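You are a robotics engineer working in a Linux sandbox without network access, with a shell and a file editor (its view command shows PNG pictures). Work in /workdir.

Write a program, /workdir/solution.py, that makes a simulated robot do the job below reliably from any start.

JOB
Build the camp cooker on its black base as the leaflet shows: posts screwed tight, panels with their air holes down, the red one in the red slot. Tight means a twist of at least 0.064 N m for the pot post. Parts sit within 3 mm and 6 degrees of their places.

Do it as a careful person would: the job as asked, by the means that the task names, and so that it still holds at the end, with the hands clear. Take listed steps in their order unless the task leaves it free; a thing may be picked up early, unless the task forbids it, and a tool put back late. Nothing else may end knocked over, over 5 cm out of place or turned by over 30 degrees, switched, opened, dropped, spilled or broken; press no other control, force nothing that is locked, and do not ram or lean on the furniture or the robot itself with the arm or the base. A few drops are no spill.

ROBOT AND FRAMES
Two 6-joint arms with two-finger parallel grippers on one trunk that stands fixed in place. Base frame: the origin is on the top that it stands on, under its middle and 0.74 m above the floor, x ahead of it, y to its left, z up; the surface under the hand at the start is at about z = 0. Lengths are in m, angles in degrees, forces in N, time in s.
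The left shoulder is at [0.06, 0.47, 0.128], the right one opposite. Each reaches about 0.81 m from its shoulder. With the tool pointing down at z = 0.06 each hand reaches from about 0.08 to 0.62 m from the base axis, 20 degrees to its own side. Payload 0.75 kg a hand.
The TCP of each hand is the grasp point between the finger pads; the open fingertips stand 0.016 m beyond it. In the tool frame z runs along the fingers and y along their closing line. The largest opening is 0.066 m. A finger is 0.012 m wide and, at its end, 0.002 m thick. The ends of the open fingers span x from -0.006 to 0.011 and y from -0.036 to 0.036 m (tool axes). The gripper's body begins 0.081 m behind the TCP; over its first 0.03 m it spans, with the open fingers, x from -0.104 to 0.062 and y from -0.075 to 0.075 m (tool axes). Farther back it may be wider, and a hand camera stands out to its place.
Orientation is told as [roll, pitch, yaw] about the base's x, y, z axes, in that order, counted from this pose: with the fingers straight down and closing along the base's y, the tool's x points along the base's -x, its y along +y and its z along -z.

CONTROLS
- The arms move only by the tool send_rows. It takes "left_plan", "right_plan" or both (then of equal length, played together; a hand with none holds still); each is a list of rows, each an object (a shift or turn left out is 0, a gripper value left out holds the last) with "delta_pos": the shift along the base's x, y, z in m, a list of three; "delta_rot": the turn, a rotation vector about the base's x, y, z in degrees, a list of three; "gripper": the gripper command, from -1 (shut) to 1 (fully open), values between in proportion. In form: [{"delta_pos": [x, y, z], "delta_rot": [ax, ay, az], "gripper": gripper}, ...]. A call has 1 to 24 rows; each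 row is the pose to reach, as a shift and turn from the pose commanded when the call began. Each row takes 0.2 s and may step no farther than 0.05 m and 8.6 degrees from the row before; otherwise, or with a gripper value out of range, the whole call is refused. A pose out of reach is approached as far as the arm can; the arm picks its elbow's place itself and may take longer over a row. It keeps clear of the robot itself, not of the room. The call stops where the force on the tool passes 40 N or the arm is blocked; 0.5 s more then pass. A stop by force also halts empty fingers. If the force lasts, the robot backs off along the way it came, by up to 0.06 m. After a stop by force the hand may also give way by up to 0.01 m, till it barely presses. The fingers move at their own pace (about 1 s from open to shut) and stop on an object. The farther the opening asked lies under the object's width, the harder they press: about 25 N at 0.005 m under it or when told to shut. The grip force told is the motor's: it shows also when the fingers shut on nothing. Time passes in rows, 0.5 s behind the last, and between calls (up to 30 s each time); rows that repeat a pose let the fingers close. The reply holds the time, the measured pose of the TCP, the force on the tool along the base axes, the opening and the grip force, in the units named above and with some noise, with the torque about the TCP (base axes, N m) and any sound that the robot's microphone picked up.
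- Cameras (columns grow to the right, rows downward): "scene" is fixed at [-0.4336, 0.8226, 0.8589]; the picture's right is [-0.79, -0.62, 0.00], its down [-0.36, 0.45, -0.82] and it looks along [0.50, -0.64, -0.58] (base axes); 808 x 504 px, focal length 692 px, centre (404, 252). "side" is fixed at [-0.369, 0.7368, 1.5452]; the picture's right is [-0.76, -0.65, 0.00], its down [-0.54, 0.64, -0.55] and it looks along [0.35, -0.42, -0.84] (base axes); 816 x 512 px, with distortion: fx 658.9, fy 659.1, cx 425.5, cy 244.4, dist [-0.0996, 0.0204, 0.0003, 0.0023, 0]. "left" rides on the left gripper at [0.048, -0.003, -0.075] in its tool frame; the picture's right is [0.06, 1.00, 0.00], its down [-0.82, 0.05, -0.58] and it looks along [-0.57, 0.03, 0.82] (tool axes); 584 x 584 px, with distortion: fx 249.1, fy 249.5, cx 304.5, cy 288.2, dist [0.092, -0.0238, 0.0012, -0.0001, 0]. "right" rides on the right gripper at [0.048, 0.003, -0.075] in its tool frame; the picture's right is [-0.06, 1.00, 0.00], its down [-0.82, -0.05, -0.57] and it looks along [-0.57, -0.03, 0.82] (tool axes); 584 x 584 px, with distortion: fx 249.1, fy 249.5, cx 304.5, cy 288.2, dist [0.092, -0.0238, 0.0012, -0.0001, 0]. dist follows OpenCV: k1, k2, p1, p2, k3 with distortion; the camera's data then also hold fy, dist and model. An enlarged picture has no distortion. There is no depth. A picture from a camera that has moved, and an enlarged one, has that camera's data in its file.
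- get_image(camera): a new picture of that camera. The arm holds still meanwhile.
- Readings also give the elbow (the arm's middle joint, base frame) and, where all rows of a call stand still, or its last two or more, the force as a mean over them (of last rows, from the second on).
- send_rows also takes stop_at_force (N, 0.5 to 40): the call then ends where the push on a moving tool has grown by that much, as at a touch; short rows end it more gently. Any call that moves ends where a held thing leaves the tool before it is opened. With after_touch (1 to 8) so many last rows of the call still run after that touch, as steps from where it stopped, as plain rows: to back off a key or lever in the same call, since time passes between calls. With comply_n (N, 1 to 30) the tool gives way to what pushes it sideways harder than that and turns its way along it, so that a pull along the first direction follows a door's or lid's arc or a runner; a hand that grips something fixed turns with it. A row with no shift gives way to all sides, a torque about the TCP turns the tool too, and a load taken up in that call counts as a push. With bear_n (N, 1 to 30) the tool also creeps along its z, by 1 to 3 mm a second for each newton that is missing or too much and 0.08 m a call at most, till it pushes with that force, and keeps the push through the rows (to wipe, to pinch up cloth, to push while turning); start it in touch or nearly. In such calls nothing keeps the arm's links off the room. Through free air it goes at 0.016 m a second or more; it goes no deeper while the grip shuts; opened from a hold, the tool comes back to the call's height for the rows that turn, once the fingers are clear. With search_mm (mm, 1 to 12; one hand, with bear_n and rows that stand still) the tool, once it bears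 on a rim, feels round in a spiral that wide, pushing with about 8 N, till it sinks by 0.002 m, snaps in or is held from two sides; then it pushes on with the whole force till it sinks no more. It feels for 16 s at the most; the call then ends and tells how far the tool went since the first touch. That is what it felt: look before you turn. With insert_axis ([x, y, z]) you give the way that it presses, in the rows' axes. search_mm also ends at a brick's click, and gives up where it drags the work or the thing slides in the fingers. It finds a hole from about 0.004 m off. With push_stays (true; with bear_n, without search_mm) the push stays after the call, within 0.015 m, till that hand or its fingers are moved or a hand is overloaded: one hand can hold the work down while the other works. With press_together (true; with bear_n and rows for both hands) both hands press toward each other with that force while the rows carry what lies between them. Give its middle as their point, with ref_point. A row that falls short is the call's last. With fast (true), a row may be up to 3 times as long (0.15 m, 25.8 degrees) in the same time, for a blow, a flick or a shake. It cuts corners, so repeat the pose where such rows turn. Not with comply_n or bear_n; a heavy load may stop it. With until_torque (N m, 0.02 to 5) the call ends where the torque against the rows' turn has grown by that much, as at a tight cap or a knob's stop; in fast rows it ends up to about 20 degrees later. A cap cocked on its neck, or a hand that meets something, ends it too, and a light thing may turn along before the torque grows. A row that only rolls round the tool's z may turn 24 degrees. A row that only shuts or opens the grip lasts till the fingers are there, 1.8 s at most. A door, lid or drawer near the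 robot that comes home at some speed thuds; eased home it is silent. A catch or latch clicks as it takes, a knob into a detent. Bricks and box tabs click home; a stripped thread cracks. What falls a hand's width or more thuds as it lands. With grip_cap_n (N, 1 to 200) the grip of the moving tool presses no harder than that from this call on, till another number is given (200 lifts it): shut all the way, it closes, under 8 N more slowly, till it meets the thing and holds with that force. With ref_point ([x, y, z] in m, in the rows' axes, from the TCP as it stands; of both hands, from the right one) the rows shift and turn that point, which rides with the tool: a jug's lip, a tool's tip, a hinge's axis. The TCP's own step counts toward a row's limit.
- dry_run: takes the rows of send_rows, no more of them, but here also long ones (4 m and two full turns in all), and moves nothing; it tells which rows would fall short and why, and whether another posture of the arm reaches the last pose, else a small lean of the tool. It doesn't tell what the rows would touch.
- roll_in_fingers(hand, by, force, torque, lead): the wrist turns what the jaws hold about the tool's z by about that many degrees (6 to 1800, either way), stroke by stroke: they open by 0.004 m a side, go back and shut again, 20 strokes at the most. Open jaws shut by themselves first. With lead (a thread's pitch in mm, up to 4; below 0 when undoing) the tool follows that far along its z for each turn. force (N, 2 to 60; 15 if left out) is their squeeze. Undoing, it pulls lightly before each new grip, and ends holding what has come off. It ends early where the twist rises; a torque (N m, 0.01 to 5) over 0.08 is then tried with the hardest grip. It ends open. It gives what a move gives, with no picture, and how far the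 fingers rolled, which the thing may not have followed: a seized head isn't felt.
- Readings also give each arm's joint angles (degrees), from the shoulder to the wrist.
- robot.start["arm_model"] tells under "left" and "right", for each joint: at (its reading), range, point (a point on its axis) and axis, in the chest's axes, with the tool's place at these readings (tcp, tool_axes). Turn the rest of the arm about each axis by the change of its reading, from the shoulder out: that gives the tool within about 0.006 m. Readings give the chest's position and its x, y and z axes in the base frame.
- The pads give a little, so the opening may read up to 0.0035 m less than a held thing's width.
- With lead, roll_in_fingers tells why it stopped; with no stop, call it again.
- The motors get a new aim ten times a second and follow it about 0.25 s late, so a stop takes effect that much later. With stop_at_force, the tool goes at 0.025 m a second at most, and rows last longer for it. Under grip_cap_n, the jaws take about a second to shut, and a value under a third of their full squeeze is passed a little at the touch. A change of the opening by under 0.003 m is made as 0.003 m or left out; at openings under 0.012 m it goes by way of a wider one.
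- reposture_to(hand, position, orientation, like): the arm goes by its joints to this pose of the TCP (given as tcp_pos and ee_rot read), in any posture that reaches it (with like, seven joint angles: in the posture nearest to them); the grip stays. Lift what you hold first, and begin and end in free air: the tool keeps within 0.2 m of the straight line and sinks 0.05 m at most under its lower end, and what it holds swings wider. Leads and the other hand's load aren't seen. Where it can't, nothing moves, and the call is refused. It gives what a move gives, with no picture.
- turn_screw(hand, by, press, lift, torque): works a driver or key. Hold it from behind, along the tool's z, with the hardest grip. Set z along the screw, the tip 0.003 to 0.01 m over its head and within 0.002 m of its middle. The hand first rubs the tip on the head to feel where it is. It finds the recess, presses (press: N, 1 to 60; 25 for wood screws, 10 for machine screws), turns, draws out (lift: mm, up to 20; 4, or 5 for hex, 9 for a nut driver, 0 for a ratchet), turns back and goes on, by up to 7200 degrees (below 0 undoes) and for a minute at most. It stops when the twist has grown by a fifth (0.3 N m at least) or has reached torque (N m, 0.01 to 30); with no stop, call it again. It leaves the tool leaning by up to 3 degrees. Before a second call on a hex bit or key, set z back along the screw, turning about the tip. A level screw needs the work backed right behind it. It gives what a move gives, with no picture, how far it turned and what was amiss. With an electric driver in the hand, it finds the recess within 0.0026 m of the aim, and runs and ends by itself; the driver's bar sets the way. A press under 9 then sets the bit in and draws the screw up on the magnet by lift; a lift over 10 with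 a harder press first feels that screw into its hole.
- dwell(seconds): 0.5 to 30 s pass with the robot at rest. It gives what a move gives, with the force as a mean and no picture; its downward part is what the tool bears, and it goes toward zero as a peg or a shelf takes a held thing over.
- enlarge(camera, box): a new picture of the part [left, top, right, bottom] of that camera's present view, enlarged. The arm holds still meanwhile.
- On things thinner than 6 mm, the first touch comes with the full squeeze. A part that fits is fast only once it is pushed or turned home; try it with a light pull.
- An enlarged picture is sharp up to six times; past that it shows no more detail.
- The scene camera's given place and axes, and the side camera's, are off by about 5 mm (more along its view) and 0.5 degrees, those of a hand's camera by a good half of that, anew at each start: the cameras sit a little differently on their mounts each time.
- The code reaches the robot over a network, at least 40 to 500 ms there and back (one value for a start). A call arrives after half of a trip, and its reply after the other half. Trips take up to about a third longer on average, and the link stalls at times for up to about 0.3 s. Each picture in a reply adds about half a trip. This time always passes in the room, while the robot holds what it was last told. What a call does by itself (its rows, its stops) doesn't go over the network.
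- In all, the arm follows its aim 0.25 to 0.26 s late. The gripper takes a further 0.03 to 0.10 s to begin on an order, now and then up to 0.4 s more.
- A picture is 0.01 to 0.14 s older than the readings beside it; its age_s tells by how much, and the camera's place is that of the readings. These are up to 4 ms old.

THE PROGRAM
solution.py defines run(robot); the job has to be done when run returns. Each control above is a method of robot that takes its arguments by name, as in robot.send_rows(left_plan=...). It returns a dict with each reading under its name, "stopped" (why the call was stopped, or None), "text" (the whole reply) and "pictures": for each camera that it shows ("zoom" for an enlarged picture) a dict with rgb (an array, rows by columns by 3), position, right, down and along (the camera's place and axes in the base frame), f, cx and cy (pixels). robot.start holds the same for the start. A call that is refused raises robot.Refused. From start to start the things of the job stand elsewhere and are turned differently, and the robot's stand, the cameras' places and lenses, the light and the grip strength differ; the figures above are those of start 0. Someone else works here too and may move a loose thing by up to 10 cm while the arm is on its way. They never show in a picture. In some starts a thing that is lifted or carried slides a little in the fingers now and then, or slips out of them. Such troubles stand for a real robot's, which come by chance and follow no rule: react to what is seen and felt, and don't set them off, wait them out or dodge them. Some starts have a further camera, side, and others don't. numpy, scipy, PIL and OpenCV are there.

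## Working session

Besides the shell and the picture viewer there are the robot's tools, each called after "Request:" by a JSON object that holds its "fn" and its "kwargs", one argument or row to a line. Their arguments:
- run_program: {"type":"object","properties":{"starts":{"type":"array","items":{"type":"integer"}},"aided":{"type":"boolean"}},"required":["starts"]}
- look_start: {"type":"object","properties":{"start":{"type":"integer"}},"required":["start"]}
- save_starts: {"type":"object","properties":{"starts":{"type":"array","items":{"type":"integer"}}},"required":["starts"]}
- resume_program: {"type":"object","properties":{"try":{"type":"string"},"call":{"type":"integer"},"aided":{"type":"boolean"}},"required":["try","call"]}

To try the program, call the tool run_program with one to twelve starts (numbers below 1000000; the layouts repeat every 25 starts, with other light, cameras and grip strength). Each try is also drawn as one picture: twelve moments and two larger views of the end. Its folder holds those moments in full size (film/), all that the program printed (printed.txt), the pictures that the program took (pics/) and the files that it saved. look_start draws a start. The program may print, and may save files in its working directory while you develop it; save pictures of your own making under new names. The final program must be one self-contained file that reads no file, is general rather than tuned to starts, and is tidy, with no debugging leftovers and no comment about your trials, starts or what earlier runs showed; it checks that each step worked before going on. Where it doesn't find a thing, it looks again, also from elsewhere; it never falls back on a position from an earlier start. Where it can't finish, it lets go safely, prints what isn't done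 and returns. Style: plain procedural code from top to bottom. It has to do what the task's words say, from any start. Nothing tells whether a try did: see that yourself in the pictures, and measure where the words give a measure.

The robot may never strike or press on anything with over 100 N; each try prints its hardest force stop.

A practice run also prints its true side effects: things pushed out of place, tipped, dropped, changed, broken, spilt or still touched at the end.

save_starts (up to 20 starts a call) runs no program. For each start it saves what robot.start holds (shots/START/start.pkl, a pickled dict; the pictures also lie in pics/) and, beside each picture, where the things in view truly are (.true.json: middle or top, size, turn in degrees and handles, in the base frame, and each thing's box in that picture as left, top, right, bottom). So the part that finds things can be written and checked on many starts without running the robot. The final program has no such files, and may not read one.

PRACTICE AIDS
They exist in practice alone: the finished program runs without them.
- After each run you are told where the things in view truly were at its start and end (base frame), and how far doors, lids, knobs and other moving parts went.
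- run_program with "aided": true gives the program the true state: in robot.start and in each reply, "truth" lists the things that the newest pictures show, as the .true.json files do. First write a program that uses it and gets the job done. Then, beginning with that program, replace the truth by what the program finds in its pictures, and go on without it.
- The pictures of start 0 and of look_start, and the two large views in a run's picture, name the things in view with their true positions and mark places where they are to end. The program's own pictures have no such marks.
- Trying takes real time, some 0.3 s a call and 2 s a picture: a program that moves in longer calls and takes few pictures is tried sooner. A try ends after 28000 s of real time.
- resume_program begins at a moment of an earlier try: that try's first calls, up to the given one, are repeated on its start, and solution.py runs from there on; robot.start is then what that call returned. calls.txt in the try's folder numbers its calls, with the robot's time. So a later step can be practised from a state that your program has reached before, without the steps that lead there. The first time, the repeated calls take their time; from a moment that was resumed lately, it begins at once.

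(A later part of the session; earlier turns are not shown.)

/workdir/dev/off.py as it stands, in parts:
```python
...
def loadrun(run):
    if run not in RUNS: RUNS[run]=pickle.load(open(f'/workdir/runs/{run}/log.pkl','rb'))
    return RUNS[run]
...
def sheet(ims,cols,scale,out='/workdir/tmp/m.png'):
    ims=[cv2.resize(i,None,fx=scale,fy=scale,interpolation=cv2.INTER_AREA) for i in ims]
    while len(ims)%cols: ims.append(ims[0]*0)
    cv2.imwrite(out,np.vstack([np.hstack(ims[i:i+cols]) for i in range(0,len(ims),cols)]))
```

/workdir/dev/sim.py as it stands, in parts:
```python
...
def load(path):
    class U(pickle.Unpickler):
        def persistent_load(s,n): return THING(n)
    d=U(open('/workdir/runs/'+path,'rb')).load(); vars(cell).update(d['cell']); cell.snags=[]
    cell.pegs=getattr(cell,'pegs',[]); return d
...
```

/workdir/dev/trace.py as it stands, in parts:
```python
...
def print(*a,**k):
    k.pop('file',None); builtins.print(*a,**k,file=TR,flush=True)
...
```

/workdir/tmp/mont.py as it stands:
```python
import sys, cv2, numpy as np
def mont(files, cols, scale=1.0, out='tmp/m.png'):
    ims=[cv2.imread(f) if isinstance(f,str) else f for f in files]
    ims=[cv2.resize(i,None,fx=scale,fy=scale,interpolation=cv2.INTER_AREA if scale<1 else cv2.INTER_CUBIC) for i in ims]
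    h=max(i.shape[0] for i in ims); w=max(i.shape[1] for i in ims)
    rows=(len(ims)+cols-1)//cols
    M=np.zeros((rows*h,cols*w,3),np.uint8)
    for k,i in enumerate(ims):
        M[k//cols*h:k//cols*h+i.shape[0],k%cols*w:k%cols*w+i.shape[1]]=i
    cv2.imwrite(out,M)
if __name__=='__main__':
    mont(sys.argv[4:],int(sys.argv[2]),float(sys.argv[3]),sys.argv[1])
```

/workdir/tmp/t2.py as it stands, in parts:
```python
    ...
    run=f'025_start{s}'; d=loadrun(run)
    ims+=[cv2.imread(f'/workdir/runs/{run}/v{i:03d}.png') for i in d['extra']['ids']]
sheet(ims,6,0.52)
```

Request:
{"fn": "run_program", "kwargs": {
  "starts": [349,350,351,352,353,354,355,356,357,358,359,360]
}}

```text
start 349: the program ran to its end; ended at 1637 s after 847 calls; force stops 0; side effects: none; picture: runs/059_start349/film.png
truly, at the start (base frame, m): priming pan middle [0.17, -0.159, 0.014], turned -172.0 degrees; red can stove middle [0.43, -0.22, 0.032], turned -90.0 degrees; copper filler cover middle [0.346, -0.259, 0.018], turned 82.0 degrees; pot ring middle [0.203, -0.331, 0.02], turned 121.0 degrees; blue brew pot middle [0.41, -0.36, 0.044], turned -90.0 degrees; blue brew lid middle [0.21, 0.346, 0.024], turned -167.0 degrees; low windscreen panel middle [0.4, 0.1, 0.032], turned 0.0 degrees; tall windscreen panel middle [0.4, 0.147, 0.052], turned 0.0 degrees; tall windscreen panel middle [0.4, 0.192, 0.052], turned 0.0 degrees; tall windscreen panel middle [0.4, 0.237, 0.052], turned 0.0 degrees; tall windscreen panel middle [0.4, 0.282, 0.052], turned 0.0 degrees; tall windscreen panel middle [0.4, 0.327, 0.052], turned 0.0 degrees; pot post middle [0.265, 0.095, 0.051], turned -90.0 degrees; pot post middle [0.265, 0.15, 0.051], turned -90.0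 degrees; pot post middle [0.265, 0.205, 0.051], turned -90.0 degrees; cooker base middle [0.335, -0.055, 0.02], turned -90.0 degrees
truly, at the end (base frame, m): priming pan middle [0.335, -0.057, 0.027], turned -89.0 degrees; red can stove middle [0.336, -0.056, 0.044], turned -77.0 degrees; copper filler cover middle [0.336, -0.057, 0.07], turned 142.0 degrees; pot ring middle [0.334, -0.057, 0.1], turned 29.0 degrees; blue brew pot middle [0.335, -0.071, 0.128], turned -90.0 degrees; blue brew lid middle [0.335, -0.058, 0.171], turned -33.0 degrees; low windscreen panel middle [0.257, -0.055, 0.042], turned 90.0 degrees; tall windscreen panel middle [0.373, -0.125, 0.062], turned -150.0 degrees; tall windscreen panel middle [0.295, -0.124, 0.062], turned -30.0 degrees; tall windscreen panel middle [0.412, -0.057, 0.062], turned -90.0 degrees; tall windscreen panel middle [0.374, 0.011, 0.062], turned -30.0 degrees; tall windscreen panel middle [0.296, 0.011, 0.062], turned -150.0 degrees; pot post middle [0.311, -0.097, 0.061], turned -122.0 degrees; pot post middle [0.381, -0.057, 0.061], turned -75.0 degrees; pot post middle [0.311, -0.016, 0.061], turned -174.0 degrees; cooker base middle [0.334, -0.057, 0.02], turned -90.0 degrees
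The cooker is built.

start 350: the program ran to its end; ended at 1408 s after 791 calls; force stops 0; side effects: none; picture: runs/059_start350/film.png
truly, at the start (base frame, m): priming pan middle [0.163, -0.089, 0.013], turned 28.0 degrees; red can stove middle [0.43, -0.22, 0.032], turned -90.0 degrees; copper filler cover middle [0.34, -0.22, 0.018], turned -90.0 degrees; pot ring middle [0.222, -0.367, 0.02], turned 100.0 degrees; blue brew pot middle [0.41, -0.36, 0.044], turned -90.0 degrees; blue brew lid middle [0.194, 0.307, 0.024], turned -151.0 degrees; low windscreen panel middle [0.4, 0.1, 0.032], turned 0.0 degrees; tall windscreen panel middle [0.4, 0.147, 0.052], turned 0.0 degrees; tall windscreen panel middle [0.4, 0.192, 0.052], turned 0.0 degrees; tall windscreen panel middle [0.4, 0.237, 0.052], turned 0.0 degrees; tall windscreen panel middle [0.4, 0.282, 0.052], turned 0.0 degrees; tall windscreen panel middle [0.4, 0.327, 0.052], turned 0.0 degrees; pot post middle [0.265, 0.095, 0.051], turned -90.0 degrees; pot post middle [0.265, 0.15, 0.051], turned -90.0 degrees; pot post middle [0.265, 0.205, 0.051], turned -90.0 degrees; cooker base middle [0.335, -0.055, 0.02], turned -90.0 degrees
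truly, at the end (base frame, m): priming pan middle [0.334, -0.056, 0.027], turned 57.0 degrees; red can stove middle [0.334, -0.055, 0.044], turned 179.0 degrees; copper filler cover middle [0.334, -0.055, 0.07], turned 16.0 degrees; pot ring middle [0.335, -0.055, 0.1], turned 30.0 degrees; blue brew pot middle [0.335, -0.07, 0.128], turned -90.0 degrees; blue brew lid middle [0.335, -0.056, 0.171], turned -1.0 degrees; low windscreen panel middle [0.256, -0.056, 0.042], turned -90.0 degrees; tall windscreen panel middle [0.373, -0.123, 0.062], turned -149.0 degrees; tall windscreen panel middle [0.296, -0.124, 0.062], turned -29.0 degrees; tall windscreen panel middle [0.412, -0.055, 0.062], turned -89.0 degrees; tall windscreen panel middle [0.373, 0.012, 0.062], turned -29.0 degrees; tall windscreen panel middle [0.295, 0.012, 0.062], turned -149.0 degrees; pot post middle [0.311, -0.096, 0.061], turned -120.0 degrees; pot post middle [0.381, -0.056, 0.061], turned -58.0 degrees; pot post middle [0.31, -0.015, 0.061], turned 23.0 degrees; green camp t-shirt middle [0.596, -0.485, 0.035], its own corners (two of the hem, then the upper outer ends) [[0.677, -0.49, 0.002], [0.601, -0.508, 0.001], [0.58, -0.386, 0.001], [0.657, -0.558, 0.003]], the middle of its top edge [0.504, -0.433, 0.002], 17% lying open
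The cooker is built.

start 351: the program ran to its end; ended at 1386 s after 793 calls; force stops 0; side effects: none; picture: runs/059_start351/film.png
truly, at the start (base frame, m): priming pan middle [0.143, -0.043, 0.008], turned 12.0 degrees; red can stove middle [0.443, -0.225, 0.032], turned -54.0 degrees; copper filler cover middle [0.34, -0.22, 0.018], turned -90.0 degrees; pot ring middle [0.217, -0.352, 0.02], turned -160.0 degrees; blue brew pot middle [0.41, -0.359, 0.044], turned -90.0 degrees; blue brew lid middle [0.254, 0.338, 0.024], turned -74.0 degrees; low windscreen panel middle [0.4, 0.1, 0.032], turned 0.0 degrees; tall windscreen panel middle [0.4, 0.148, 0.052], turned 0.0 degrees; tall windscreen panel middle [0.4, 0.193, 0.052], turned 0.0 degrees; tall windscreen panel middle [0.4, 0.238, 0.052], turned 0.0 degrees; tall windscreen panel middle [0.4, 0.283, 0.052], turned 0.0 degrees; tall windscreen panel middle [0.4, 0.328, 0.052], turned 0.0 degrees; pot post middle [0.265, 0.095, 0.051], turned -90.0 degrees; pot post middle [0.265, 0.15, 0.051], turned -90.0 degrees; pot post middle [0.265, 0.205, 0.051], turned -90.0 degrees; cooker base middle [0.335, -0.055, 0.02], turned -90.0 degrees
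truly, at the end (base frame, m): priming pan middle [0.334, -0.057, 0.027], turned 66.0 degrees; red can stove middle [0.335, -0.057, 0.044], turned -37.0 degrees; copper filler cover middle [0.334, -0.057, 0.07], turned -103.0 degrees; pot ring middle [0.334, -0.056, 0.1], turned 150.0 degrees; blue brew pot middle [0.333, -0.069, 0.128], turned -90.0 degrees; blue brew lid middle [0.333, -0.054, 0.171], turned 62.0 degrees; low windscreen panel middle [0.256, -0.056, 0.042], turned -89.0 degrees; tall windscreen panel middle [0.373, -0.123, 0.062], turned -149.0 degrees; tall windscreen panel middle [0.295, -0.123, 0.062], turned -29.0 degrees; tall windscreen panel middle [0.412, -0.055, 0.062], turned -89.0 degrees; tall windscreen panel middle [0.372, 0.013, 0.062], turned -29.0 degrees; tall windscreen panel middle [0.294, 0.011, 0.062], turned -149.0 degrees; pot post middle [0.311, -0.096, 0.061], turned -120.0 degrees; pot post middle [0.381, -0.055, 0.061], turned -58.0 degrees; pot post middle [0.31, -0.015, 0.061], turned -105.0 degrees; cooker base middle [0.334, -0.055, 0.02], turned -90.0 degrees
The cooker is built.

start 352: the program ran to its end; ended at 1600 s after 853 calls; force stops 0; side effects: none; picture: runs/059_start352/film.png
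truly, at the start (base frame, m): priming pan middle [0.164, -0.205, 0.013], turned 167.0 degrees; red can stove middle [0.416, -0.244, 0.032], turned -176.0 degrees; copper filler cover middle [0.346, -0.207, 0.018], turned -73.0 degrees; pot ring middle [0.241, -0.333, 0.02], turned -178.0 degrees; blue brew pot middle [0.41, -0.359, 0.044], turned -90.0 degrees; blue brew lid middle [0.175, 0.337, 0.022], turned 166.0 degrees; low windscreen panel middle [0.4, 0.1, 0.032], turned 0.0 degrees; tall windscreen panel middle [0.4, 0.148, 0.052], turned 0.0 degrees; tall windscreen panel middle [0.4, 0.193, 0.052], turned 0.0 degrees; tall windscreen panel middle [0.4, 0.238, 0.052], turned 0.0 degrees; tall windscreen panel middle [0.4, 0.283, 0.052], turned 0.0 degrees; tall windscreen panel middle [0.4, 0.328, 0.052], turned 0.0 degrees; pot post middle [0.265, 0.095, 0.051], turned -90.0 degrees; pot post middle [0.265, 0.15, 0.051], turned -90.0 degrees; pot post middle [0.265, 0.205, 0.051], turned -90.0 degrees; cooker base middle [0.335, -0.055, 0.02], turned -90.0 degrees
truly, at the end (base frame, m): priming pan middle [0.333, -0.056, 0.027], turned -156.0 degrees; red can stove middle [0.335, -0.055, 0.044], turned 19.0 degrees; copper filler cover middle [0.336, -0.055, 0.07], turned 93.0 degrees; pot ring middle [0.335, -0.055, 0.1], turned -90.0 degrees; blue brew pot middle [0.335, -0.068, 0.128], turned -89.0 degrees; blue brew lid middle [0.334, -0.054, 0.171], turned -43.0 degrees; low windscreen panel middle [0.257, -0.055, 0.042], turned -89.0 degrees; tall windscreen panel middle [0.374, -0.122, 0.062], turned -149.0 degrees; tall windscreen panel middle [0.296, -0.123, 0.062], turned -29.0 degrees; tall windscreen panel middle [0.413, -0.055,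 0.062], turned -89.0 degrees; tall windscreen panel middle [0.373, 0.013, 0.062], turned -29.0 degrees; tall windscreen panel middle [0.295, 0.012, 0.062], turned -149.0 degrees; pot post middle [0.311, -0.096, 0.061], turned -123.0 degrees; pot post middle [0.382, -0.055, 0.061], turned -59.0 degrees; pot post middle [0.311, -0.015, 0.061], turned -103.0 degrees; cooker base middle [0.335, -0.055, 0.02], turned -90.0 degrees
The cooker is built.

start 353: the program ran to its end; ended at 1595 s after 872 calls; force stops 0; side effects: none; picture: runs/059_start353/film.png
truly, at the start (base frame, m): priming pan middle [0.272, -0.223, 0.017], turned -90.0 degrees; red can stove middle [0.43, -0.22, 0.032], turned -90.0 degrees; copper filler cover middle [0.345, -0.244, 0.018], turned 39.0 degrees; pot ring middle [0.236, -0.33, 0.02], turned 2.0 degrees; blue brew pot middle [0.41, -0.36, 0.044], turned -90.0 degrees; blue brew lid middle [0.228, 0.334, 0.024], turned -90.0 degrees; low windscreen panel middle [0.4, 0.1, 0.032], turned 0.0 degrees; tall windscreen panel middle [0.4, 0.147, 0.052], turned 0.0 degrees; tall windscreen panel middle [0.4, 0.192, 0.052], turned 0.0 degrees; tall windscreen panel middle [0.4, 0.237, 0.052], turned 0.0 degrees; tall windscreen panel middle [0.4, 0.282, 0.052], turned 0.0 degrees; tall windscreen panel middle [0.4, 0.327, 0.052], turned 0.0 degrees; pot post middle [0.265, 0.095, 0.051], turned -90.0 degrees; pot post middle [0.265, 0.15, 0.051], turned -90.0 degrees; pot post middle [0.265, 0.205, 0.051], turned -90.0 degrees; cooker base middle [0.335, -0.055, 0.02], turned -90.0 degrees
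truly, at the end (base frame, m): priming pan middle [0.335, -0.054, 0.027], turned -95.0 degrees; red can stove middle [0.335, -0.054, 0.044], turned -166.0 degrees; copper filler cover middle [0.335, -0.054, 0.07], turned -35.0 degrees; pot ring middle [0.335, -0.055, 0.1], turned 31.0 degrees; blue brew pot middle [0.335, -0.07, 0.128], turned -90.0 degrees; blue brew lid middle [0.335, -0.056, 0.171], turned 61.0 degrees; low windscreen panel middle [0.257, -0.056, 0.042], turned -89.0 degrees; tall windscreen panel middle [0.375, -0.121, 0.062], turned -149.0 degrees; tall windscreen panel middle [0.296, -0.122, 0.062], turned -29.0 degrees; tall windscreen panel middle [0.413, -0.053, 0.062], turned -89.0 degrees; tall windscreen panel middle [0.373, 0.013, 0.062], turned -29.0 degrees; tall windscreen panel middle [0.295, 0.013, 0.062], turned -150.0 degrees; pot post middle [0.311, -0.095, 0.061], turned -119.0 degrees; pot post middle [0.382, -0.054, 0.061], turned -74.0 degrees; pot post middle [0.311, -0.014, 0.061], turned -136.0 degrees; cooker base middle [0.335, -0.054, 0.02], turned -89.0 degrees
The cooker is built.

start 354: the program ran to its end; ended at 1425 s after 772 calls; force stops 0; side effects: none; picture: runs/059_start354/film.png
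truly, at the start (base frame, m): priming pan middle [0.192, -0.039, 0.017], turned -103.0 degrees; red can stove middle [0.43, -0.17, 0.032], turned -90.0 degrees; copper filler cover middle [0.351, -0.196, 0.018], turned 154.0 degrees; pot ring middle [0.215, -0.344, 0.02], turned 143.0 degrees; blue brew pot middle [0.41, -0.309, 0.044], turned -90.0 degrees; blue brew lid middle [0.227, 0.338, 0.024], turned -76.0 degrees; low windscreen panel middle [0.4, 0.15, 0.032], turned 0.0 degrees; tall windscreen panel middle [0.4, 0.198, 0.052], turned 0.0 degrees; tall windscreen panel middle [0.4, 0.243, 0.052], turned 0.0 degrees; tall windscreen panel middle [0.4, 0.288, 0.052], turned 0.0 degrees; tall windscreen panel middle [0.4, 0.333, 0.052], turned 0.0 degrees; tall windscreen panel middle [0.4, 0.378, 0.052], turned 0.0 degrees; pot post middle [0.265, 0.145, 0.051], turned -90.0 degrees; pot post middle [0.265, 0.2, 0.051], turned -90.0 degrees; pot post middle [0.265, 0.255, 0.051], turned -90.0 degrees; cooker base middle [0.335, -0.005, 0.02], turned -90.0 degrees
truly, at the end (base frame, m): priming pan middle [0.334, -0.005, 0.027], turned -92.0 degrees; red can stove middle [0.334, -0.006, 0.044], turned -15.0 degrees; copper filler cover middle [0.335, -0.005, 0.07], turned 140.0 degrees; pot ring middle [0.336, -0.006, 0.1], turned -90.0 degrees; blue brew pot middle [0.336, -0.019, 0.128], turned -90.0 degrees; blue brew lid middle [0.336, -0.005, 0.171], turned 30.0 degrees; low windscreen panel middle [0.257, -0.004, 0.042], turned -90.0 degrees; tall windscreen panel middle [0.373, -0.073, 0.062], turned 30.0 degrees; tall windscreen panel middle [0.296, -0.072, 0.062], turned -30.0 degrees; tall windscreen panel middle [0.413, -0.005, 0.062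], turned -90.0 degrees; tall windscreen panel middle [0.375, 0.062, 0.062], turned -30.0 degrees; tall windscreen panel middle [0.296, 0.063, 0.062], turned -150.0 degrees; pot post middle [0.312, -0.046, 0.061], turned -74.0 degrees; pot post middle [0.382, -0.005, 0.061], turned 72.0 degrees; pot post middle [0.312, 0.036, 0.061], turned -120.0 degrees; green camp t-shirt middle [0.596, -0.435, 0.035], its own corners (two of the hem, then the upper outer ends) [[0.677, -0.439, 0.002], [0.601, -0.458, 0.001], [0.58, -0.336, 0.001], [0.657, -0.508, 0.003]], the middle of its top edge [0.504, -0.382, 0.002], 17% lying open
The cooker is built.

start 355: the program ran to its end; ended at 1555 s after 901 calls; force stops 0; side effects: none; picture: runs/059_start355/film.png
truly, at the start (base frame, m): priming pan middle [0.173, -0.096, 0.015], turned -22.0 degrees; red can stove middle [0.43, -0.17, 0.032], turned -90.0 degrees; copper filler cover middle [0.361, -0.147, 0.018], turned -99.0 degrees; pot ring middle [0.16, -0.241, 0.017], turned -80.0 degrees; blue brew pot middle [0.41, -0.31, 0.044], turned -90.0 degrees; blue brew lid middle [0.251, 0.375, 0.024], turned -100.0 degrees; low windscreen panel middle [0.4, 0.15, 0.032], turned 0.0 degrees; tall windscreen panel middle [0.4, 0.197, 0.052], turned 0.0 degrees; tall windscreen panel middle [0.4, 0.242, 0.052], turned 0.0 degrees; tall windscreen panel middle [0.4, 0.287, 0.052], turned 0.0 degrees; tall windscreen panel middle [0.4, 0.332, 0.052], turned 0.0 degrees; tall windscreen panel middle [0.4, 0.377, 0.052], turned 0.0 degrees; pot post middle [0.265, 0.145, 0.051], turned -90.0 degrees; pot post middle [0.265, 0.2, 0.051], turned -90.0 degrees; pot post middle [0.265, 0.255, 0.051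], turned -90.0 degrees; cooker base middle [0.335, -0.005, 0.02], turned -90.0 degrees
truly, at the end (base frame, m): priming pan middle [0.335, -0.004, 0.027], turned 8.0 degrees; red can stove middle [0.336, -0.005, 0.044], turned -16.0 degrees; copper filler cover middle [0.336, -0.004, 0.07], turned 7.0 degrees; pot ring middle [0.335, -0.004, 0.1], turned 150.0 degrees; blue brew pot middle [0.335, -0.02, 0.128], turned -90.0 degrees; blue brew lid middle [0.334, -0.006, 0.171], turned -111.0 degrees; low windscreen panel middle [0.257, -0.006, 0.042], turned -89.0 degrees; tall windscreen panel middle [0.374, -0.072, 0.062], turned -149.0 degrees; tall windscreen panel middle [0.296, -0.073, 0.062], turned -29.0 degrees; tall windscreen panel middle [0.413, -0.005, 0.062], turned -89.0 degrees; tall windscreen panel middle [0.374, 0.062, 0.062], turned -29.0 degrees; tall windscreen panel middle [0.295, 0.062, 0.062], turned -149.0 degrees; pot post middle [0.312, -0.046, 0.061], turned -74.0 degrees; pot post middle [0.382, -0.005, 0.061], turned 94.0 degrees; pot post middle [0.311, 0.035, 0.061], turned -132.0 degrees; green camp t-shirt middle [0.596, -0.435, 0.035], its own corners (two of the hem, then the upper outer ends) [[0.677, -0.44, 0.002], [0.601, -0.458, 0.001], [0.58, -0.336, 0.001], [0.657, -0.508, 0.003]], the middle of its top edge [0.504, -0.383, 0.002], 17% lying open
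the lid is not where it was
The cooker is built.

start 356: the program ran to its end; ended at 1330 s after 768 calls; force stops 0; side effects: none; picture: runs/059_start356/film.png
truly, at the start (base frame, m): priming pan middle [0.178, -0.029, 0.015], turned -57.0 degrees; red can stove middle [0.409, -0.221, 0.032], turned -108.0 degrees; copper filler cover middle [0.34, -0.22, 0.018], turned -90.0 degrees; pot ring middle [0.229, -0.395, 0.02], turned -68.0 degrees; blue brew pot middle [0.41, -0.36, 0.044], turned -90.0 degrees; blue brew lid middle [0.249, 0.339, 0.024], turned -126.0 degrees; low windscreen panel middle [0.4, 0.1, 0.032], turned 0.0 degrees; tall windscreen panel middle [0.4, 0.147, 0.052], turned 0.0 degrees; tall windscreen panel middle [0.4, 0.192, 0.052], turned 0.0 degrees; tall windscreen panel middle [0.4, 0.237, 0.052], turned 0.0 degrees; tall windscreen panel middle [0.4, 0.282, 0.052], turned 0.0 degrees; tall windscreen panel middle [0.4, 0.327, 0.052], turned 0.0 degrees; pot post middle [0.265, 0.095, 0.051], turned -90.0 degrees; pot post middle [0.265, 0.15, 0.051], turned -90.0 degrees; pot post middle [0.265, 0.205, 0.051], turned -90.0 degrees; cooker base middle [0.335, -0.055, 0.02], turned -90.0 degrees
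truly, at the end (base frame, m): priming pan middle [0.331, -0.059, 0.027], turned 36.0 degrees; red can stove middle [0.332, -0.059, 0.044], turned -103.0 degrees; copper filler cover middle [0.332, -0.059, 0.07], turned -103.0 degrees; pot ring middle [0.331, -0.058, 0.1], turned 32.0 degrees; blue brew pot middle [0.331, -0.074, 0.128], turned -87.0 degrees; blue brew lid middle [0.331, -0.06, 0.171], turned 10.0 degrees; low windscreen panel middle [0.253, -0.062, 0.042], turned -87.0 degrees; tall windscreen panel middle [0.373, -0.124, 0.062], turned -147.0 degrees; tall windscreen panel middle [0.295, -0.128, 0.062], turned -27.0 degrees; tall windscreen panel middle [0.409, -0.056, 0.062], turned -87.0 degrees; tall windscreen panel middle [0.368, 0.01, 0.062], turned -27.0 degrees; tall windscreen panel middle [0.289, 0.007, 0.062], turned -147.0 degrees; pot post middle [0.309, -0.1, 0.061], turned -119.0 degrees; pot post middle [0.378, -0.057, 0.061], turned -74.0 degrees; pot post middle [0.306, -0.019, 0.061], turned -144.0 degrees; cooker base middle [0.331, -0.058, 0.02], turned -88.0 degrees
The cooker is built.

start 357: the program ran to its end; ended at 1547 s after 904 calls; force stops 0; side effects: none; picture: runs/059_start357/film.png
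truly, at the start (base frame, m): priming pan middle [0.173, -0.008, 0.015], turned 4.0 degrees; red can stove middle [0.43, -0.22, 0.032], turned -90.0 degrees; copper filler cover middle [0.347, -0.234, 0.018], turned 78.0 degrees; pot ring middle [0.26, -0.35, 0.02], turned -90.0 degrees; blue brew pot middle [0.41, -0.36, 0.044], turned -90.0 degrees; blue brew lid middle [0.181, 0.258, 0.023], turned 63.0 degrees; low windscreen panel middle [0.4, 0.1, 0.032], turned 0.0 degrees; tall windscreen panel middle [0.4, 0.147, 0.052], turned 0.0 degrees; tall windscreen panel middle [0.4, 0.192, 0.052], turned 0.0 degrees; tall windscreen panel middle [0.4, 0.237, 0.052], turned 0.0 degrees; tall windscreen panel middle [0.4, 0.282, 0.052], turned 0.0 degrees; tall windscreen panel middle [0.4, 0.327, 0.052], turned 0.0 degrees; pot post middle [0.265, 0.095, 0.051], turned -90.0 degrees; pot post middle [0.265, 0.15, 0.051], turned -90.0 degrees; pot post middle [0.265, 0.205, 0.051], turned -90.0 degrees; cooker base middle [0.335, -0.055, 0.02], turned -90.0 degrees
truly, at the end (base frame, m): priming pan middle [0.333, -0.058, 0.027], turned -25.0 degrees; red can stove middle [0.333, -0.059, 0.044], turned -148.0 degrees; copper filler cover middle [0.332, -0.059, 0.07], turned 50.0 degrees; pot ring middle [0.332, -0.057, 0.1], turned -90.0 degrees; blue brew pot middle [0.334, -0.07, 0.128], turned -88.0 degrees; blue brew lid middle [0.333, -0.056, 0.171], turned 7.0 degrees; low windscreen panel middle [0.255, -0.057, 0.042], turned -89.0 degrees; tall windscreen panel middle [0.373, -0.125, 0.062], turned -149.0 degrees; tall windscreen panel middle [0.295, -0.125, 0.062], turned -29.0 degrees; tall windscreen panel middle [0.411, -0.058, 0.062], turned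 -89.0 degrees; tall windscreen panel middle [0.372, 0.01, 0.062], turned -29.0 degrees; tall windscreen panel middle [0.294, 0.01, 0.062], turned -149.0 degrees; pot post middle [0.31, -0.098, 0.061], turned -126.0 degrees; pot post middle [0.38, -0.057, 0.061], turned -72.0 degrees; pot post middle [0.31, -0.017, 0.061], turned -104.0 degrees; green camp t-shirt middle [0.596, -0.485, 0.035], its own corners (two of the hem, then the upper outer ends) [[0.677, -0.49, 0.002], [0.601, -0.508, 0.001], [0.58, -0.386, 0.001], [0.657, -0.558, 0.003]], the middle of its top edge [0.504, -0.433, 0.002], 17% lying open
The cooker is built.

start 358: the program ran to its end; ended at 1519 s after 916 calls; force stops 0; side effects: none; picture: runs/059_start358/film.png
truly, at the start (base frame, m): priming pan middle [0.218, -0.218, 0.017], turned -55.0 degrees; red can stove middle [0.413, -0.244, 0.032], turned -3.0 degrees; copper filler cover middle [0.34, -0.22, 0.018], turned -90.0 degrees; pot ring middle [0.26, -0.35, 0.02], turned -90.0 degrees; blue brew pot middle [0.41, -0.36, 0.044], turned -90.0 degrees; blue brew lid middle [0.198, 0.372, 0.023], turned 8.0 degrees; low windscreen panel middle [0.4, 0.1, 0.032], turned 0.0 degrees; tall windscreen panel middle [0.4, 0.147, 0.052], turned 0.0 degrees; tall windscreen panel middle [0.4, 0.192, 0.052], turned 0.0 degrees; tall windscreen panel middle [0.4, 0.237, 0.052], turned 0.0 degrees; tall windscreen panel middle [0.4, 0.282, 0.052], turned 0.0 degrees; tall windscreen panel middle [0.4, 0.327, 0.052], turned 0.0 degrees; pot post middle [0.265, 0.095, 0.051], turned -90.0 degrees; pot post middle [0.265, 0.15, 0.051], turned -90.0 degrees; pot post middle [0.265, 0.205, 0.051], turned -90.0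 degrees; cooker base middle [0.335, -0.055, 0.02], turned -90.0 degrees
truly, at the end (base frame, m): priming pan middle [0.336, -0.056, 0.027], turned -72.0 degrees; red can stove middle [0.337, -0.055, 0.044], turned 117.0 degrees; copper filler cover middle [0.336, -0.057, 0.07], turned -106.0 degrees; pot ring middle [0.335, -0.055, 0.1], turned -90.0 degrees; blue brew pot middle [0.335, -0.068, 0.128], turned -90.0 degrees; blue brew lid middle [0.334, -0.055, 0.171], turned 143.0 degrees; low windscreen panel middle [0.257, -0.055, 0.042], turned 90.0 degrees; tall windscreen panel middle [0.375, -0.122, 0.062], turned -149.0 degrees; tall windscreen panel middle [0.295, -0.122, 0.062], turned -29.0 degrees; tall windscreen panel middle [0.413, -0.055, 0.062], turned -89.0 degrees; tall windscreen panel middle [0.374, 0.013, 0.062], turned -29.0 degrees; tall windscreen panel middle [0.296, 0.012, 0.062], turned -150.0 degrees; pot post middle [0.312, -0.096, 0.061], turned -123.0 degrees; pot post middle [0.382, -0.055, 0.061], turned -59.0 degrees; pot post middle [0.312, -0.014, 0.061], turned -74.0 degrees; cooker base middle [0.335, -0.055, 0.02], turned -90.0 degrees
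The cooker is built.

start 359: the program ran to its end; ended at 1415 s after 782 calls; force stops 0; side effects: none; picture: runs/059_start359/film.png
truly, at the start (base frame, m): priming pan middle [0.159, -0.032, 0.013], turned -82.0 degrees; red can stove middle [0.43, -0.22, 0.032], turned -90.0 degrees; copper filler cover middle [0.34, -0.22, 0.018], turned -90.0 degrees; pot ring middle [0.201, -0.371, 0.02], turned -82.0 degrees; blue brew pot middle [0.41, -0.359, 0.044], turned -90.0 degrees; blue brew lid middle [0.24, 0.328, 0.024], turned -169.0 degrees; low windscreen panel middle [0.4, 0.1, 0.032], turned 0.0 degrees; tall windscreen panel middle [0.4, 0.148, 0.052], turned 0.0 degrees; tall windscreen panel middle [0.4, 0.193, 0.052], turned 0.0 degrees; tall windscreen panel middle [0.4, 0.238, 0.052], turned 0.0 degrees; tall windscreen panel middle [0.4, 0.283, 0.052], turned 0.0 degrees; tall windscreen panel middle [0.4, 0.328, 0.052], turned 0.0 degrees; pot post middle [0.265, 0.095, 0.051], turned -90.0 degrees; pot post middle [0.265, 0.15, 0.051], turned -90.0 degrees; pot post middle [0.265, 0.205, 0.051], turned -90.0 degrees; cooker base middle [0.335, -0.055, 0.02], turned -90.0 degrees
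truly, at the end (base frame, m): priming pan middle [0.334, -0.055, 0.027], turned -34.0 degrees; red can stove middle [0.334, -0.055, 0.044], turned 168.0 degrees; copper filler cover middle [0.335, -0.055, 0.07], turned -58.0 degrees; pot ring middle [0.334, -0.055, 0.1], turned 31.0 degrees; blue brew pot middle [0.334, -0.071, 0.128], turned -89.0 degrees; blue brew lid middle [0.334, -0.058, 0.171], turned -106.0 degrees; low windscreen panel middle [0.256, -0.057, 0.042], turned -89.0 degrees; tall windscreen panel middle [0.373, -0.122, 0.062], turned -149.0 degrees; tall windscreen panel middle [0.295, -0.123, 0.062], turned -29.0 degrees; tall windscreen panel middle [0.412, -0.055, 0.062], turned -89.0 degrees; tall windscreen panel middle [0.372, 0.013, 0.062], turned -28.0 degrees; tall windscreen panel middle [0.293, 0.011, 0.062], turned -149.0 degrees; pot post middle [0.311, -0.096, 0.061], turned -123.0 degrees; pot post middle [0.381, -0.055, 0.061], turned -74.0 degrees; pot post middle [0.31, -0.015, 0.061], turned -104.0 degrees; green camp t-shirt middle [0.596, -0.485, 0.035], its own corners (two of the hem, then the upper outer ends) [[0.677, -0.489, 0.002], [0.601, -0.508, 0.001], [0.58, -0.386, 0.001], [0.657, -0.558, 0.003]], the middle of its top edge [0.504, -0.432, 0.002], 17% lying open
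The cooker is built.

start 360: the program ran to its end; ended at 1545 s after 917 calls; force stops 0; side effects: none; picture: runs/059_start360/film.png
truly, at the start (base frame, m): priming pan middle [0.172, -0.196, 0.014], turned -136.0 degrees; red can stove middle [0.43, -0.22, 0.032], turned -90.0 degrees; copper filler cover middle [0.34, -0.22, 0.018], turned -90.0 degrees; pot ring middle [0.224, -0.354, 0.02], turned 93.0 degrees; blue brew pot middle [0.41, -0.359, 0.044], turned -90.0 degrees; blue brew lid middle [0.255, 0.371, 0.023], turned -121.0 degrees; low windscreen panel middle [0.4, 0.1, 0.032], turned 0.0 degrees; tall windscreen panel middle [0.4, 0.148, 0.052], turned 0.0 degrees; tall windscreen panel middle [0.4, 0.193, 0.052], turned 0.0 degrees; tall windscreen panel middle [0.4, 0.238, 0.052], turned 0.0 degrees; tall windscreen panel middle [0.4, 0.283, 0.052], turned 0.0 degrees; tall windscreen panel middle [0.4, 0.328, 0.052], turned 0.0 degrees; pot post middle [0.265, 0.095, 0.051], turned -90.0 degrees; pot post middle [0.265, 0.15, 0.051], turned -90.0 degrees; pot post middle [0.265, 0.205, 0.051], turned -90.0 degrees; cooker base middle [0.335, -0.055, 0.02], turned -90.0 degrees
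truly, at the end (base frame, m): priming pan middle [0.334, -0.055, 0.027], turned -54.0 degrees; red can stove middle [0.335, -0.054, 0.044], turned 148.0 degrees; pot ring middle [0.334, -0.055, 0.1], turned 30.0 degrees; blue brew pot middle [0.334, -0.071, 0.128], turned -89.0 degrees; blue brew lid middle [0.333, -0.057, 0.171], turned 77.0 degrees; low windscreen panel middle [0.256, -0.055, 0.042], turned -90.0 degrees; tall windscreen panel middle [0.374, -0.122, 0.062], turned -149.0 degrees; tall windscreen panel middle [0.296, -0.123, 0.062], turned -29.0 degrees; tall windscreen panel middle [0.412, -0.054, 0.062], turned -89.0 degrees; tall windscreen panel middle [0.372, 0.013, 0.062], turned -29.0 degrees; tall windscreen panel middle [0.294, 0.012, 0.062], turned -149.0 degrees; pot post middle [0.311, -0.096, 0.061], turned -121.0 degrees; pot post middle [0.381, -0.055, 0.061], turned 63.0 degrees; pot post middle [0.31, -0.015, 0.061], turned -148.0 degrees; cooker base middle [0.334, -0.055, 0.02], turned -90.0 degrees; green camp t-shirt middle [0.596, -0.485, 0.035], its own corners (two of the hem, then the upper outer ends) [[0.677, -0.489, 0.002], [0.601, -0.508, 0.001], [0.58, -0.386, 0.001], [0.657, -0.558, 0.003]], the middle of its top edge [0.504, -0.432, 0.002], 17% lying open
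The cooker is built.
```

```bash
cd /workdir && ls runs/034_start141 | tail -5; ls runs/042_start307 | grep -c png; ls runs/041_start319 | grep -v '^v' ; cat dev/fits.py; cat tmp/seg.sh; cat tmp/sub.py
```

```text
v251.png
v252.png
v253.png
v254.png
v255.png
283
calls.txt
ck_03.pkl
ck_04.pkl
ck_05.pkl
ck_06.pkl
ck_07.pkl
ck_08.pkl
ck_09.pkl
ck_10.pkl
ck_11.pkl
ck_12.pkl
ck_13.pkl
ck_14.pkl
ck_15.pkl
ck_16.pkl
film.png
log.pkl
printed.txt
solution.py
trace.txt
from off import *
# usage: fits.py run cols scale fitnumbers...
run=sys.argv[1]; d=loadrun(run); ims=[]
for n in sys.argv[4:]:
    if n[0]=='v': ims.append(cv2.imread(f'/workdir/runs/{run}/v{int(n[1:]):03d}.png')); continue
    f=[f for f in d['fits'] if f['n']==int(n)][0]; v=loadview(run,f['views'][0]); img=overlay(v,THING(f['thing']),f['pose'])
    cv2.putText(img,f"{n} {f['thing']} {f['share']:.2f}",(5,20),0,0.7,(255,255,0),2); ims.append(img)
sheet([cv2.resize(i,(584,584)) for i in ims],int(sys.argv[2]),float(sys.argv[3]))
#!/bin/bash
# seg.sh RUN "step name" lines [skip]
n=$(grep -n "^== $2" runs/$1/trace.txt | head -1 | cut -d: -f1); sed -n "$n,\$p" runs/$1/trace.txt | grep -v "^  File\|^    [a-z^~]" | tail -n +${4:-1} | head -$3 | cut -c1-165
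def sub(f,a,b):
    f='/workdir/'+f; t=open(f).read(); assert t.count(a)==1,(f,a,t.count(a)); open(f,'w').write(t.replace(a,b))
def between(f,a,b,new):
    f='/workdir/'+f; t=open(f).read(); i=t.index(a); j=t.index(b,i) if b else len(t); open(f,'w').write(t[:i]+new+t[j:])
```

View /workdir/runs/059_start359/film.png

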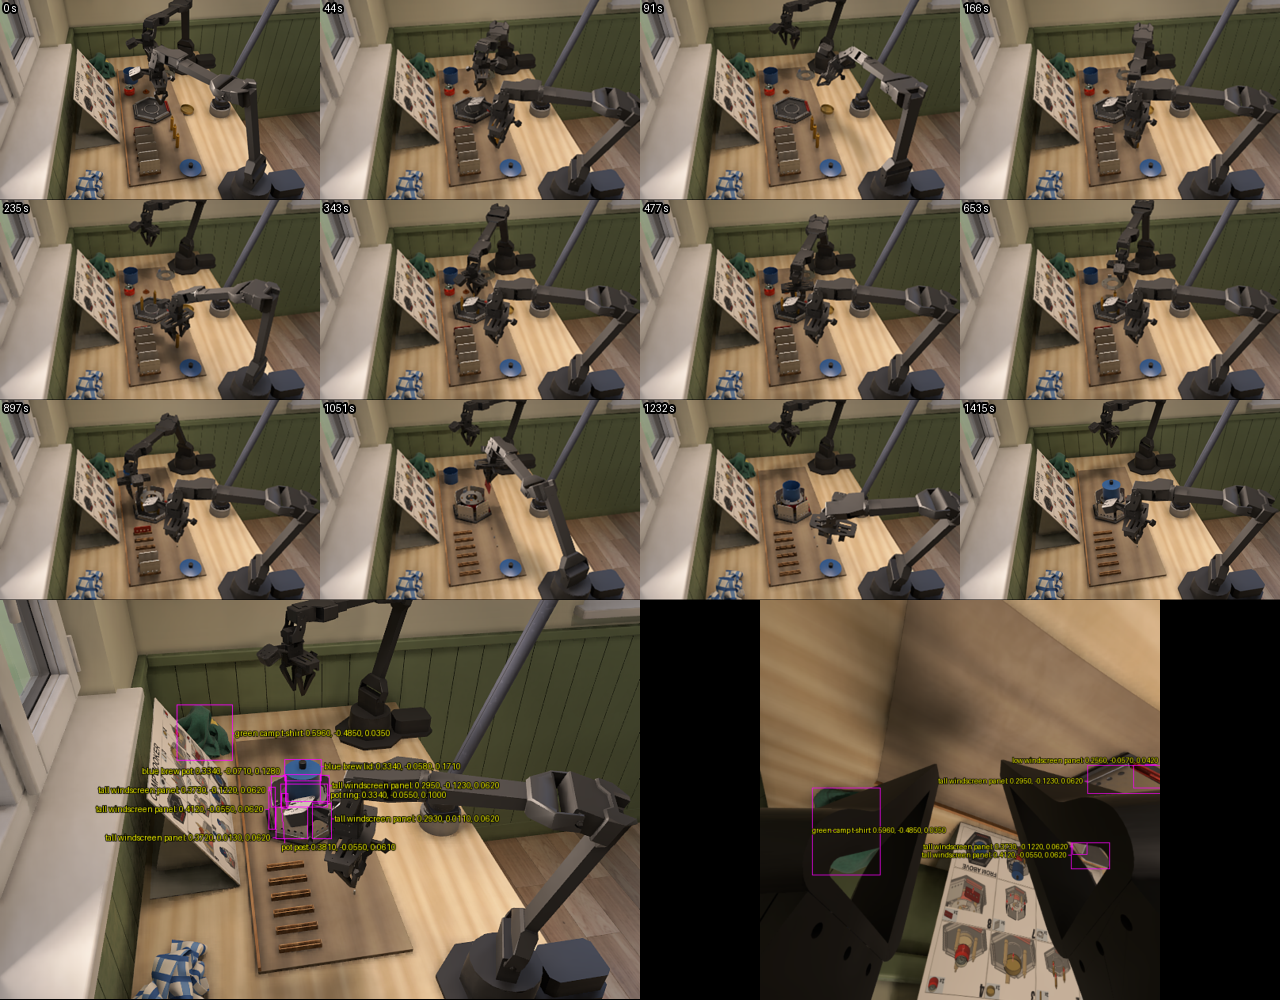

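```bash
cd /workdir && cat > tmp/tp1.py <<'E'
import sys; sys.path.insert(0,'/workdir/dev')
from off import *
import glob
for f in sorted(glob.glob('/workdir/runs/*/log.pkl')):
    run=f.split('/')[-2]
    if int(run[:3])<28: continue
    try: d=pickle.load(open(f,'rb'))
    except Exception as e: continue
    last=None; ids=[]
    for i,v in d['views'].items():
        T=[t for t in v.get('truth') or [] if 'panel' in t['name'] and t['tilt']>15 and t['centre'][2]<0.075]
        if T: ids.append(i); last=T
    if len(ids)>3: print(run,ids[0],ids[-1],len(ids),[(t['name'][:4],t['centre'],t['yaw'],t['tilt'],t.get('foot_top_z')) for t in last])
E
python3 tmp/tp1.py
```

```text
028_start101 188 209 22 [('tall', [0.272, 0.043, 0.023], -148.0, 107, [0.009, 0.036])]
028_start102 158 188 25 [('tall', [0.367, -0.226, 0.01], -168.0, 90, [0.009, 0.011])]
034_start140 139 201 63 [('tall', [0.278, 0.043, 0.023], -154.0, 107, [0.009, 0.037])]
034_start141 173 255 83 [('tall', [0.407, 0.264, 0.046], 0.0, 32, [0.009, 0.082])]
037_start205 543 561 19 [('tall', [0.389, 0.264, 0.053], 2.0, 38, [0.017, 0.09])]
039_start205 146 218 73 [('tall', [0.3, -0.07, 0.058], -31.0, 23, [0.019, 0.098])]
041_start319 188 338 151 [('tall', [0.406, 0.227, 0.022], 9.0, 90, [0.021, 0.023])]
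042_start307 186 282 97 [('tall', [0.396, 0.282, 0.022], 0.0, 90, [0.021, 0.023])]
```

```bash
cd /workdir && cat > tmp/tp2.py <<'E'
import sys; sys.path.insert(0,'/workdir/dev')
from off import *
ims=[]
for run,lo in (('034_start141',173),('041_start319',188),('042_start307',186),('037_start205',543),('034_start140',139),('028_start101',188),('039_start205',146),('028_start102',158)):
    d=loadrun(run); ids=[i for i,v in d['views'].items() if i>=lo and v['dist'] is not None][:3]
    print(run,ids,[ (d['views'][i]['camera'][:3,3]*1e3).round().tolist() for i in ids])
    for i in ids[:2]:
        im=cv2.imread(f'/workdir/runs/{run}/v{i:03d}.png')
        if im is None: im=np.zeros((584,584,3),np.uint8)
        cv2.putText(im,f'{run} {i}',(5,20),0,0.7,(255,255,0),2); ims.append(im[:400])
sheet(ims,4,0.8)
E
python3 tmp/tp2.py
```

```text
034_start141 [173, 174, 175] [[394.0, 229.0, 330.0], [411.0, 236.0, 328.0], [418.0, 254.0, 329.0]]
041_start319 [190, 191, 192] [[410.0, 222.0, 325.0], [417.0, 235.0, 330.0], [433.0, 246.0, 327.0]]
042_start307 [188, 189, 190] [[392.0, 310.0, 325.0], [404.0, 324.0, 327.0], [407.0, 340.0, 327.0]]
037_start205 [543, 544, 545] [[397.0, 220.0, 328.0], [415.0, 231.0, 327.0], [420.0, 247.0, 330.0]]
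034_start140 [143, 144, 145] [[250.0, 50.0, 326.0], [260.0, 66.0, 322.0], [278.0, 70.0, 325.0]]
028_start101 [192, 193, 194] [[259.0, 62.0, 332.0], [284.0, 72.0, 335.0], [214.0, 62.0, 338.0]]
039_start205 [152, 153, 154] [[294.0, -89.0, 327.0], [285.0, -93.0, 328.0], [274.0, -82.0, 330.0]]
028_start102 [171, 172, 173] [[382.0, -130.0, 330.0], [357.0, -114.0, 330.0], [213.0, 75.0, 327.0]]
```

View /workdir/tmp/m.png

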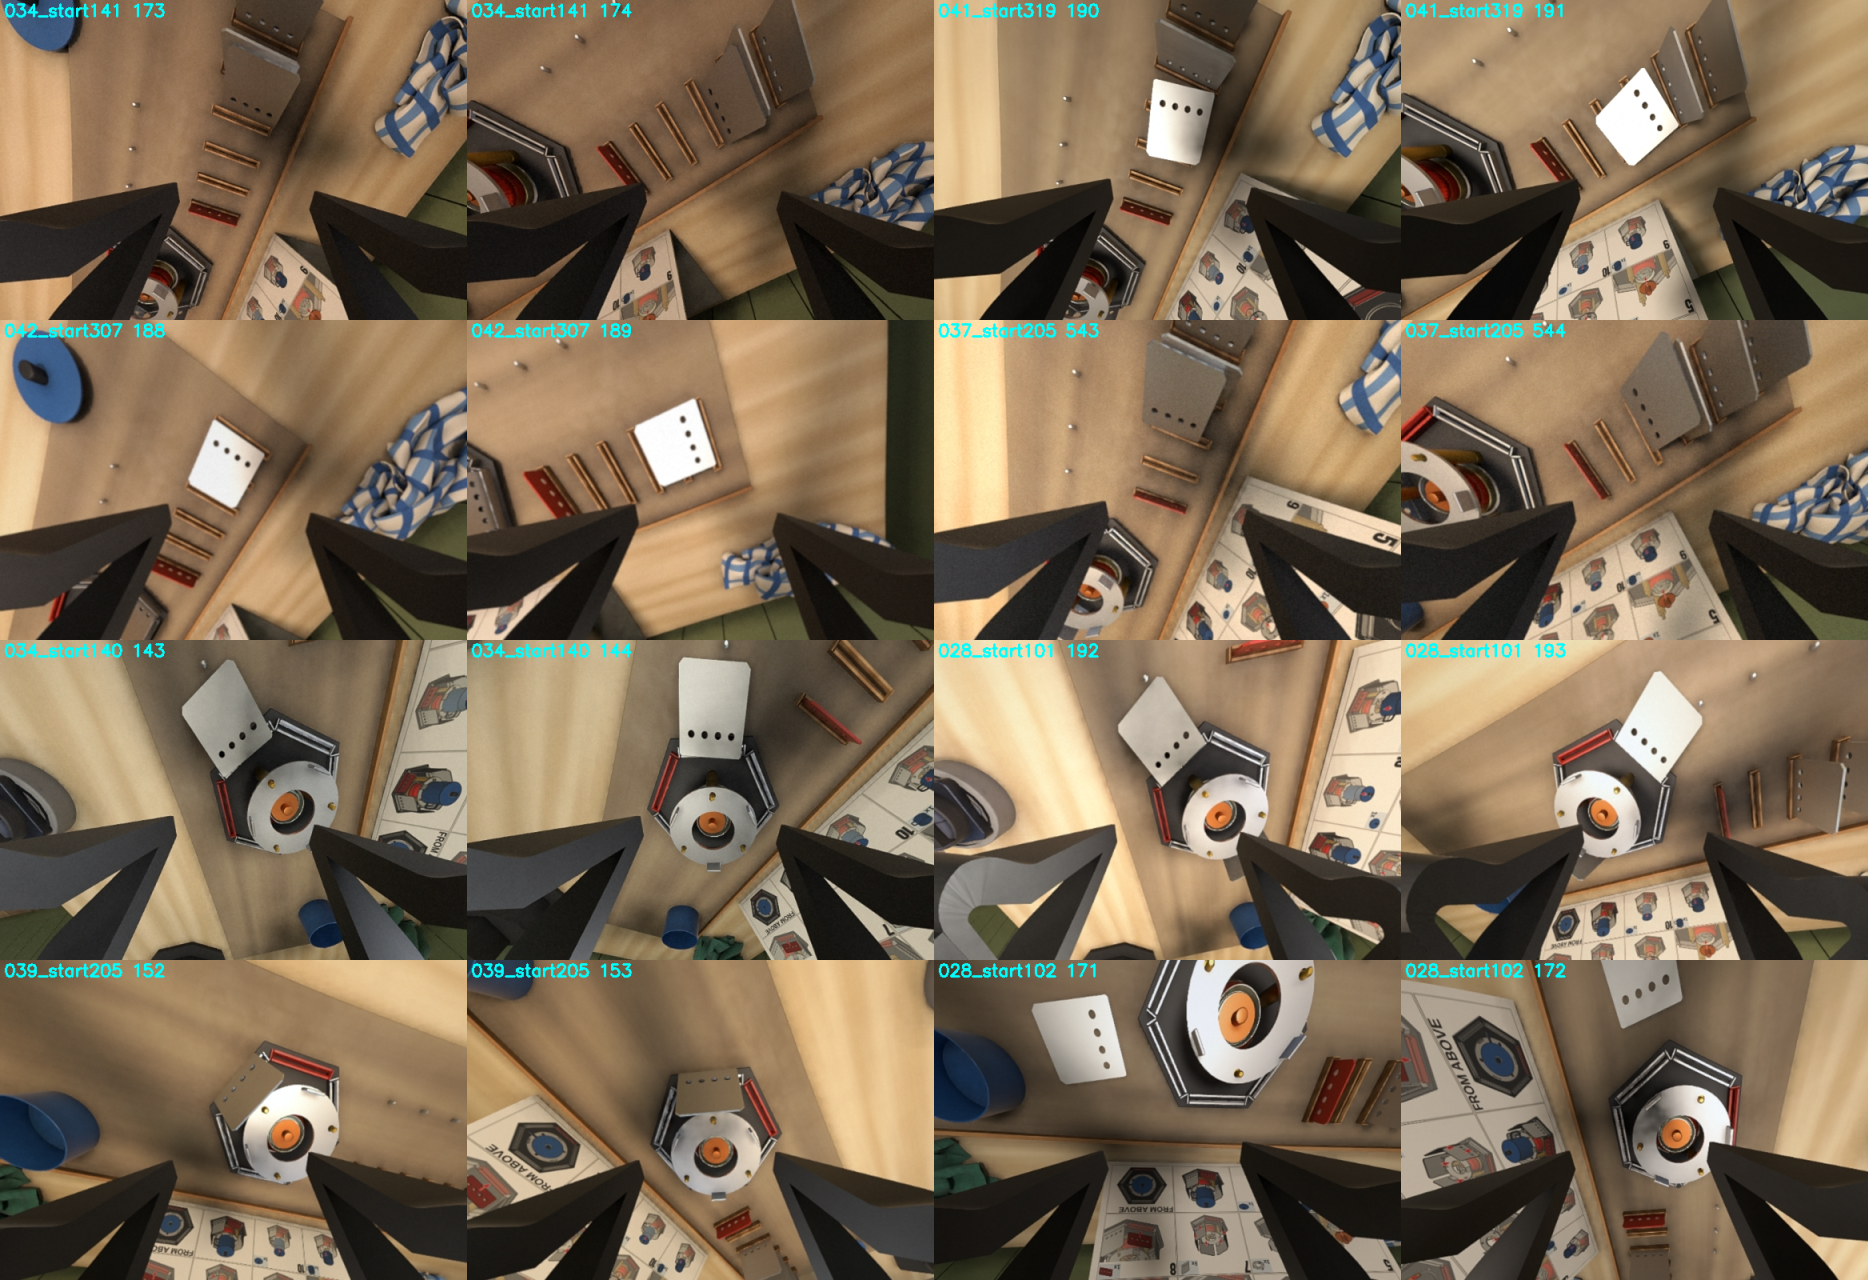

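```bash
cd /workdir && cat > tmp/tp3.py <<'E'
import sys; sys.path.insert(0,'/workdir/dev')
from off import *
ims=[]
for run,ids in (('034_start140',range(139,143)),('028_start101',range(188,192)),('041_start319',range(188,190)),('042_start307',range(186,188)),('039_start205',range(146,152)),('034_start141',range(171,173))):
    for i in ids:
        im=cv2.imread(f'/workdir/runs/{run}/v{i:03d}.png'); im=cv2.resize(im,(584,584))
        cv2.putText(im,f'{run} {i}',(5,20),0,0.7,(255,255,0),2); ims.append(im)
sheet(ims,5,0.55)
d=loadrun('042_start307'); print([t for t in d['views'][188]['truth'] if 'panel' in t['name']][:2])
E
python3 tmp/tp3.py
```

```text
[{'name': 'low windscreen panel', 'centre': [0.4, 0.1, 0.032], 'size': [0.076, 0.002, 0.045], 'yaw': 0.0, 'tilt': 0, 'foot_top_z': [0.009, 0.054]}, {'name': 'tall windscreen panel', 'centre': [0.374, -0.122, 0.062], 'size': [0.076, 0.002, 0.085], 'yaw': 31.0, 'tilt': 0, 'foot_top_z': [0.019, 0.104]}]
```

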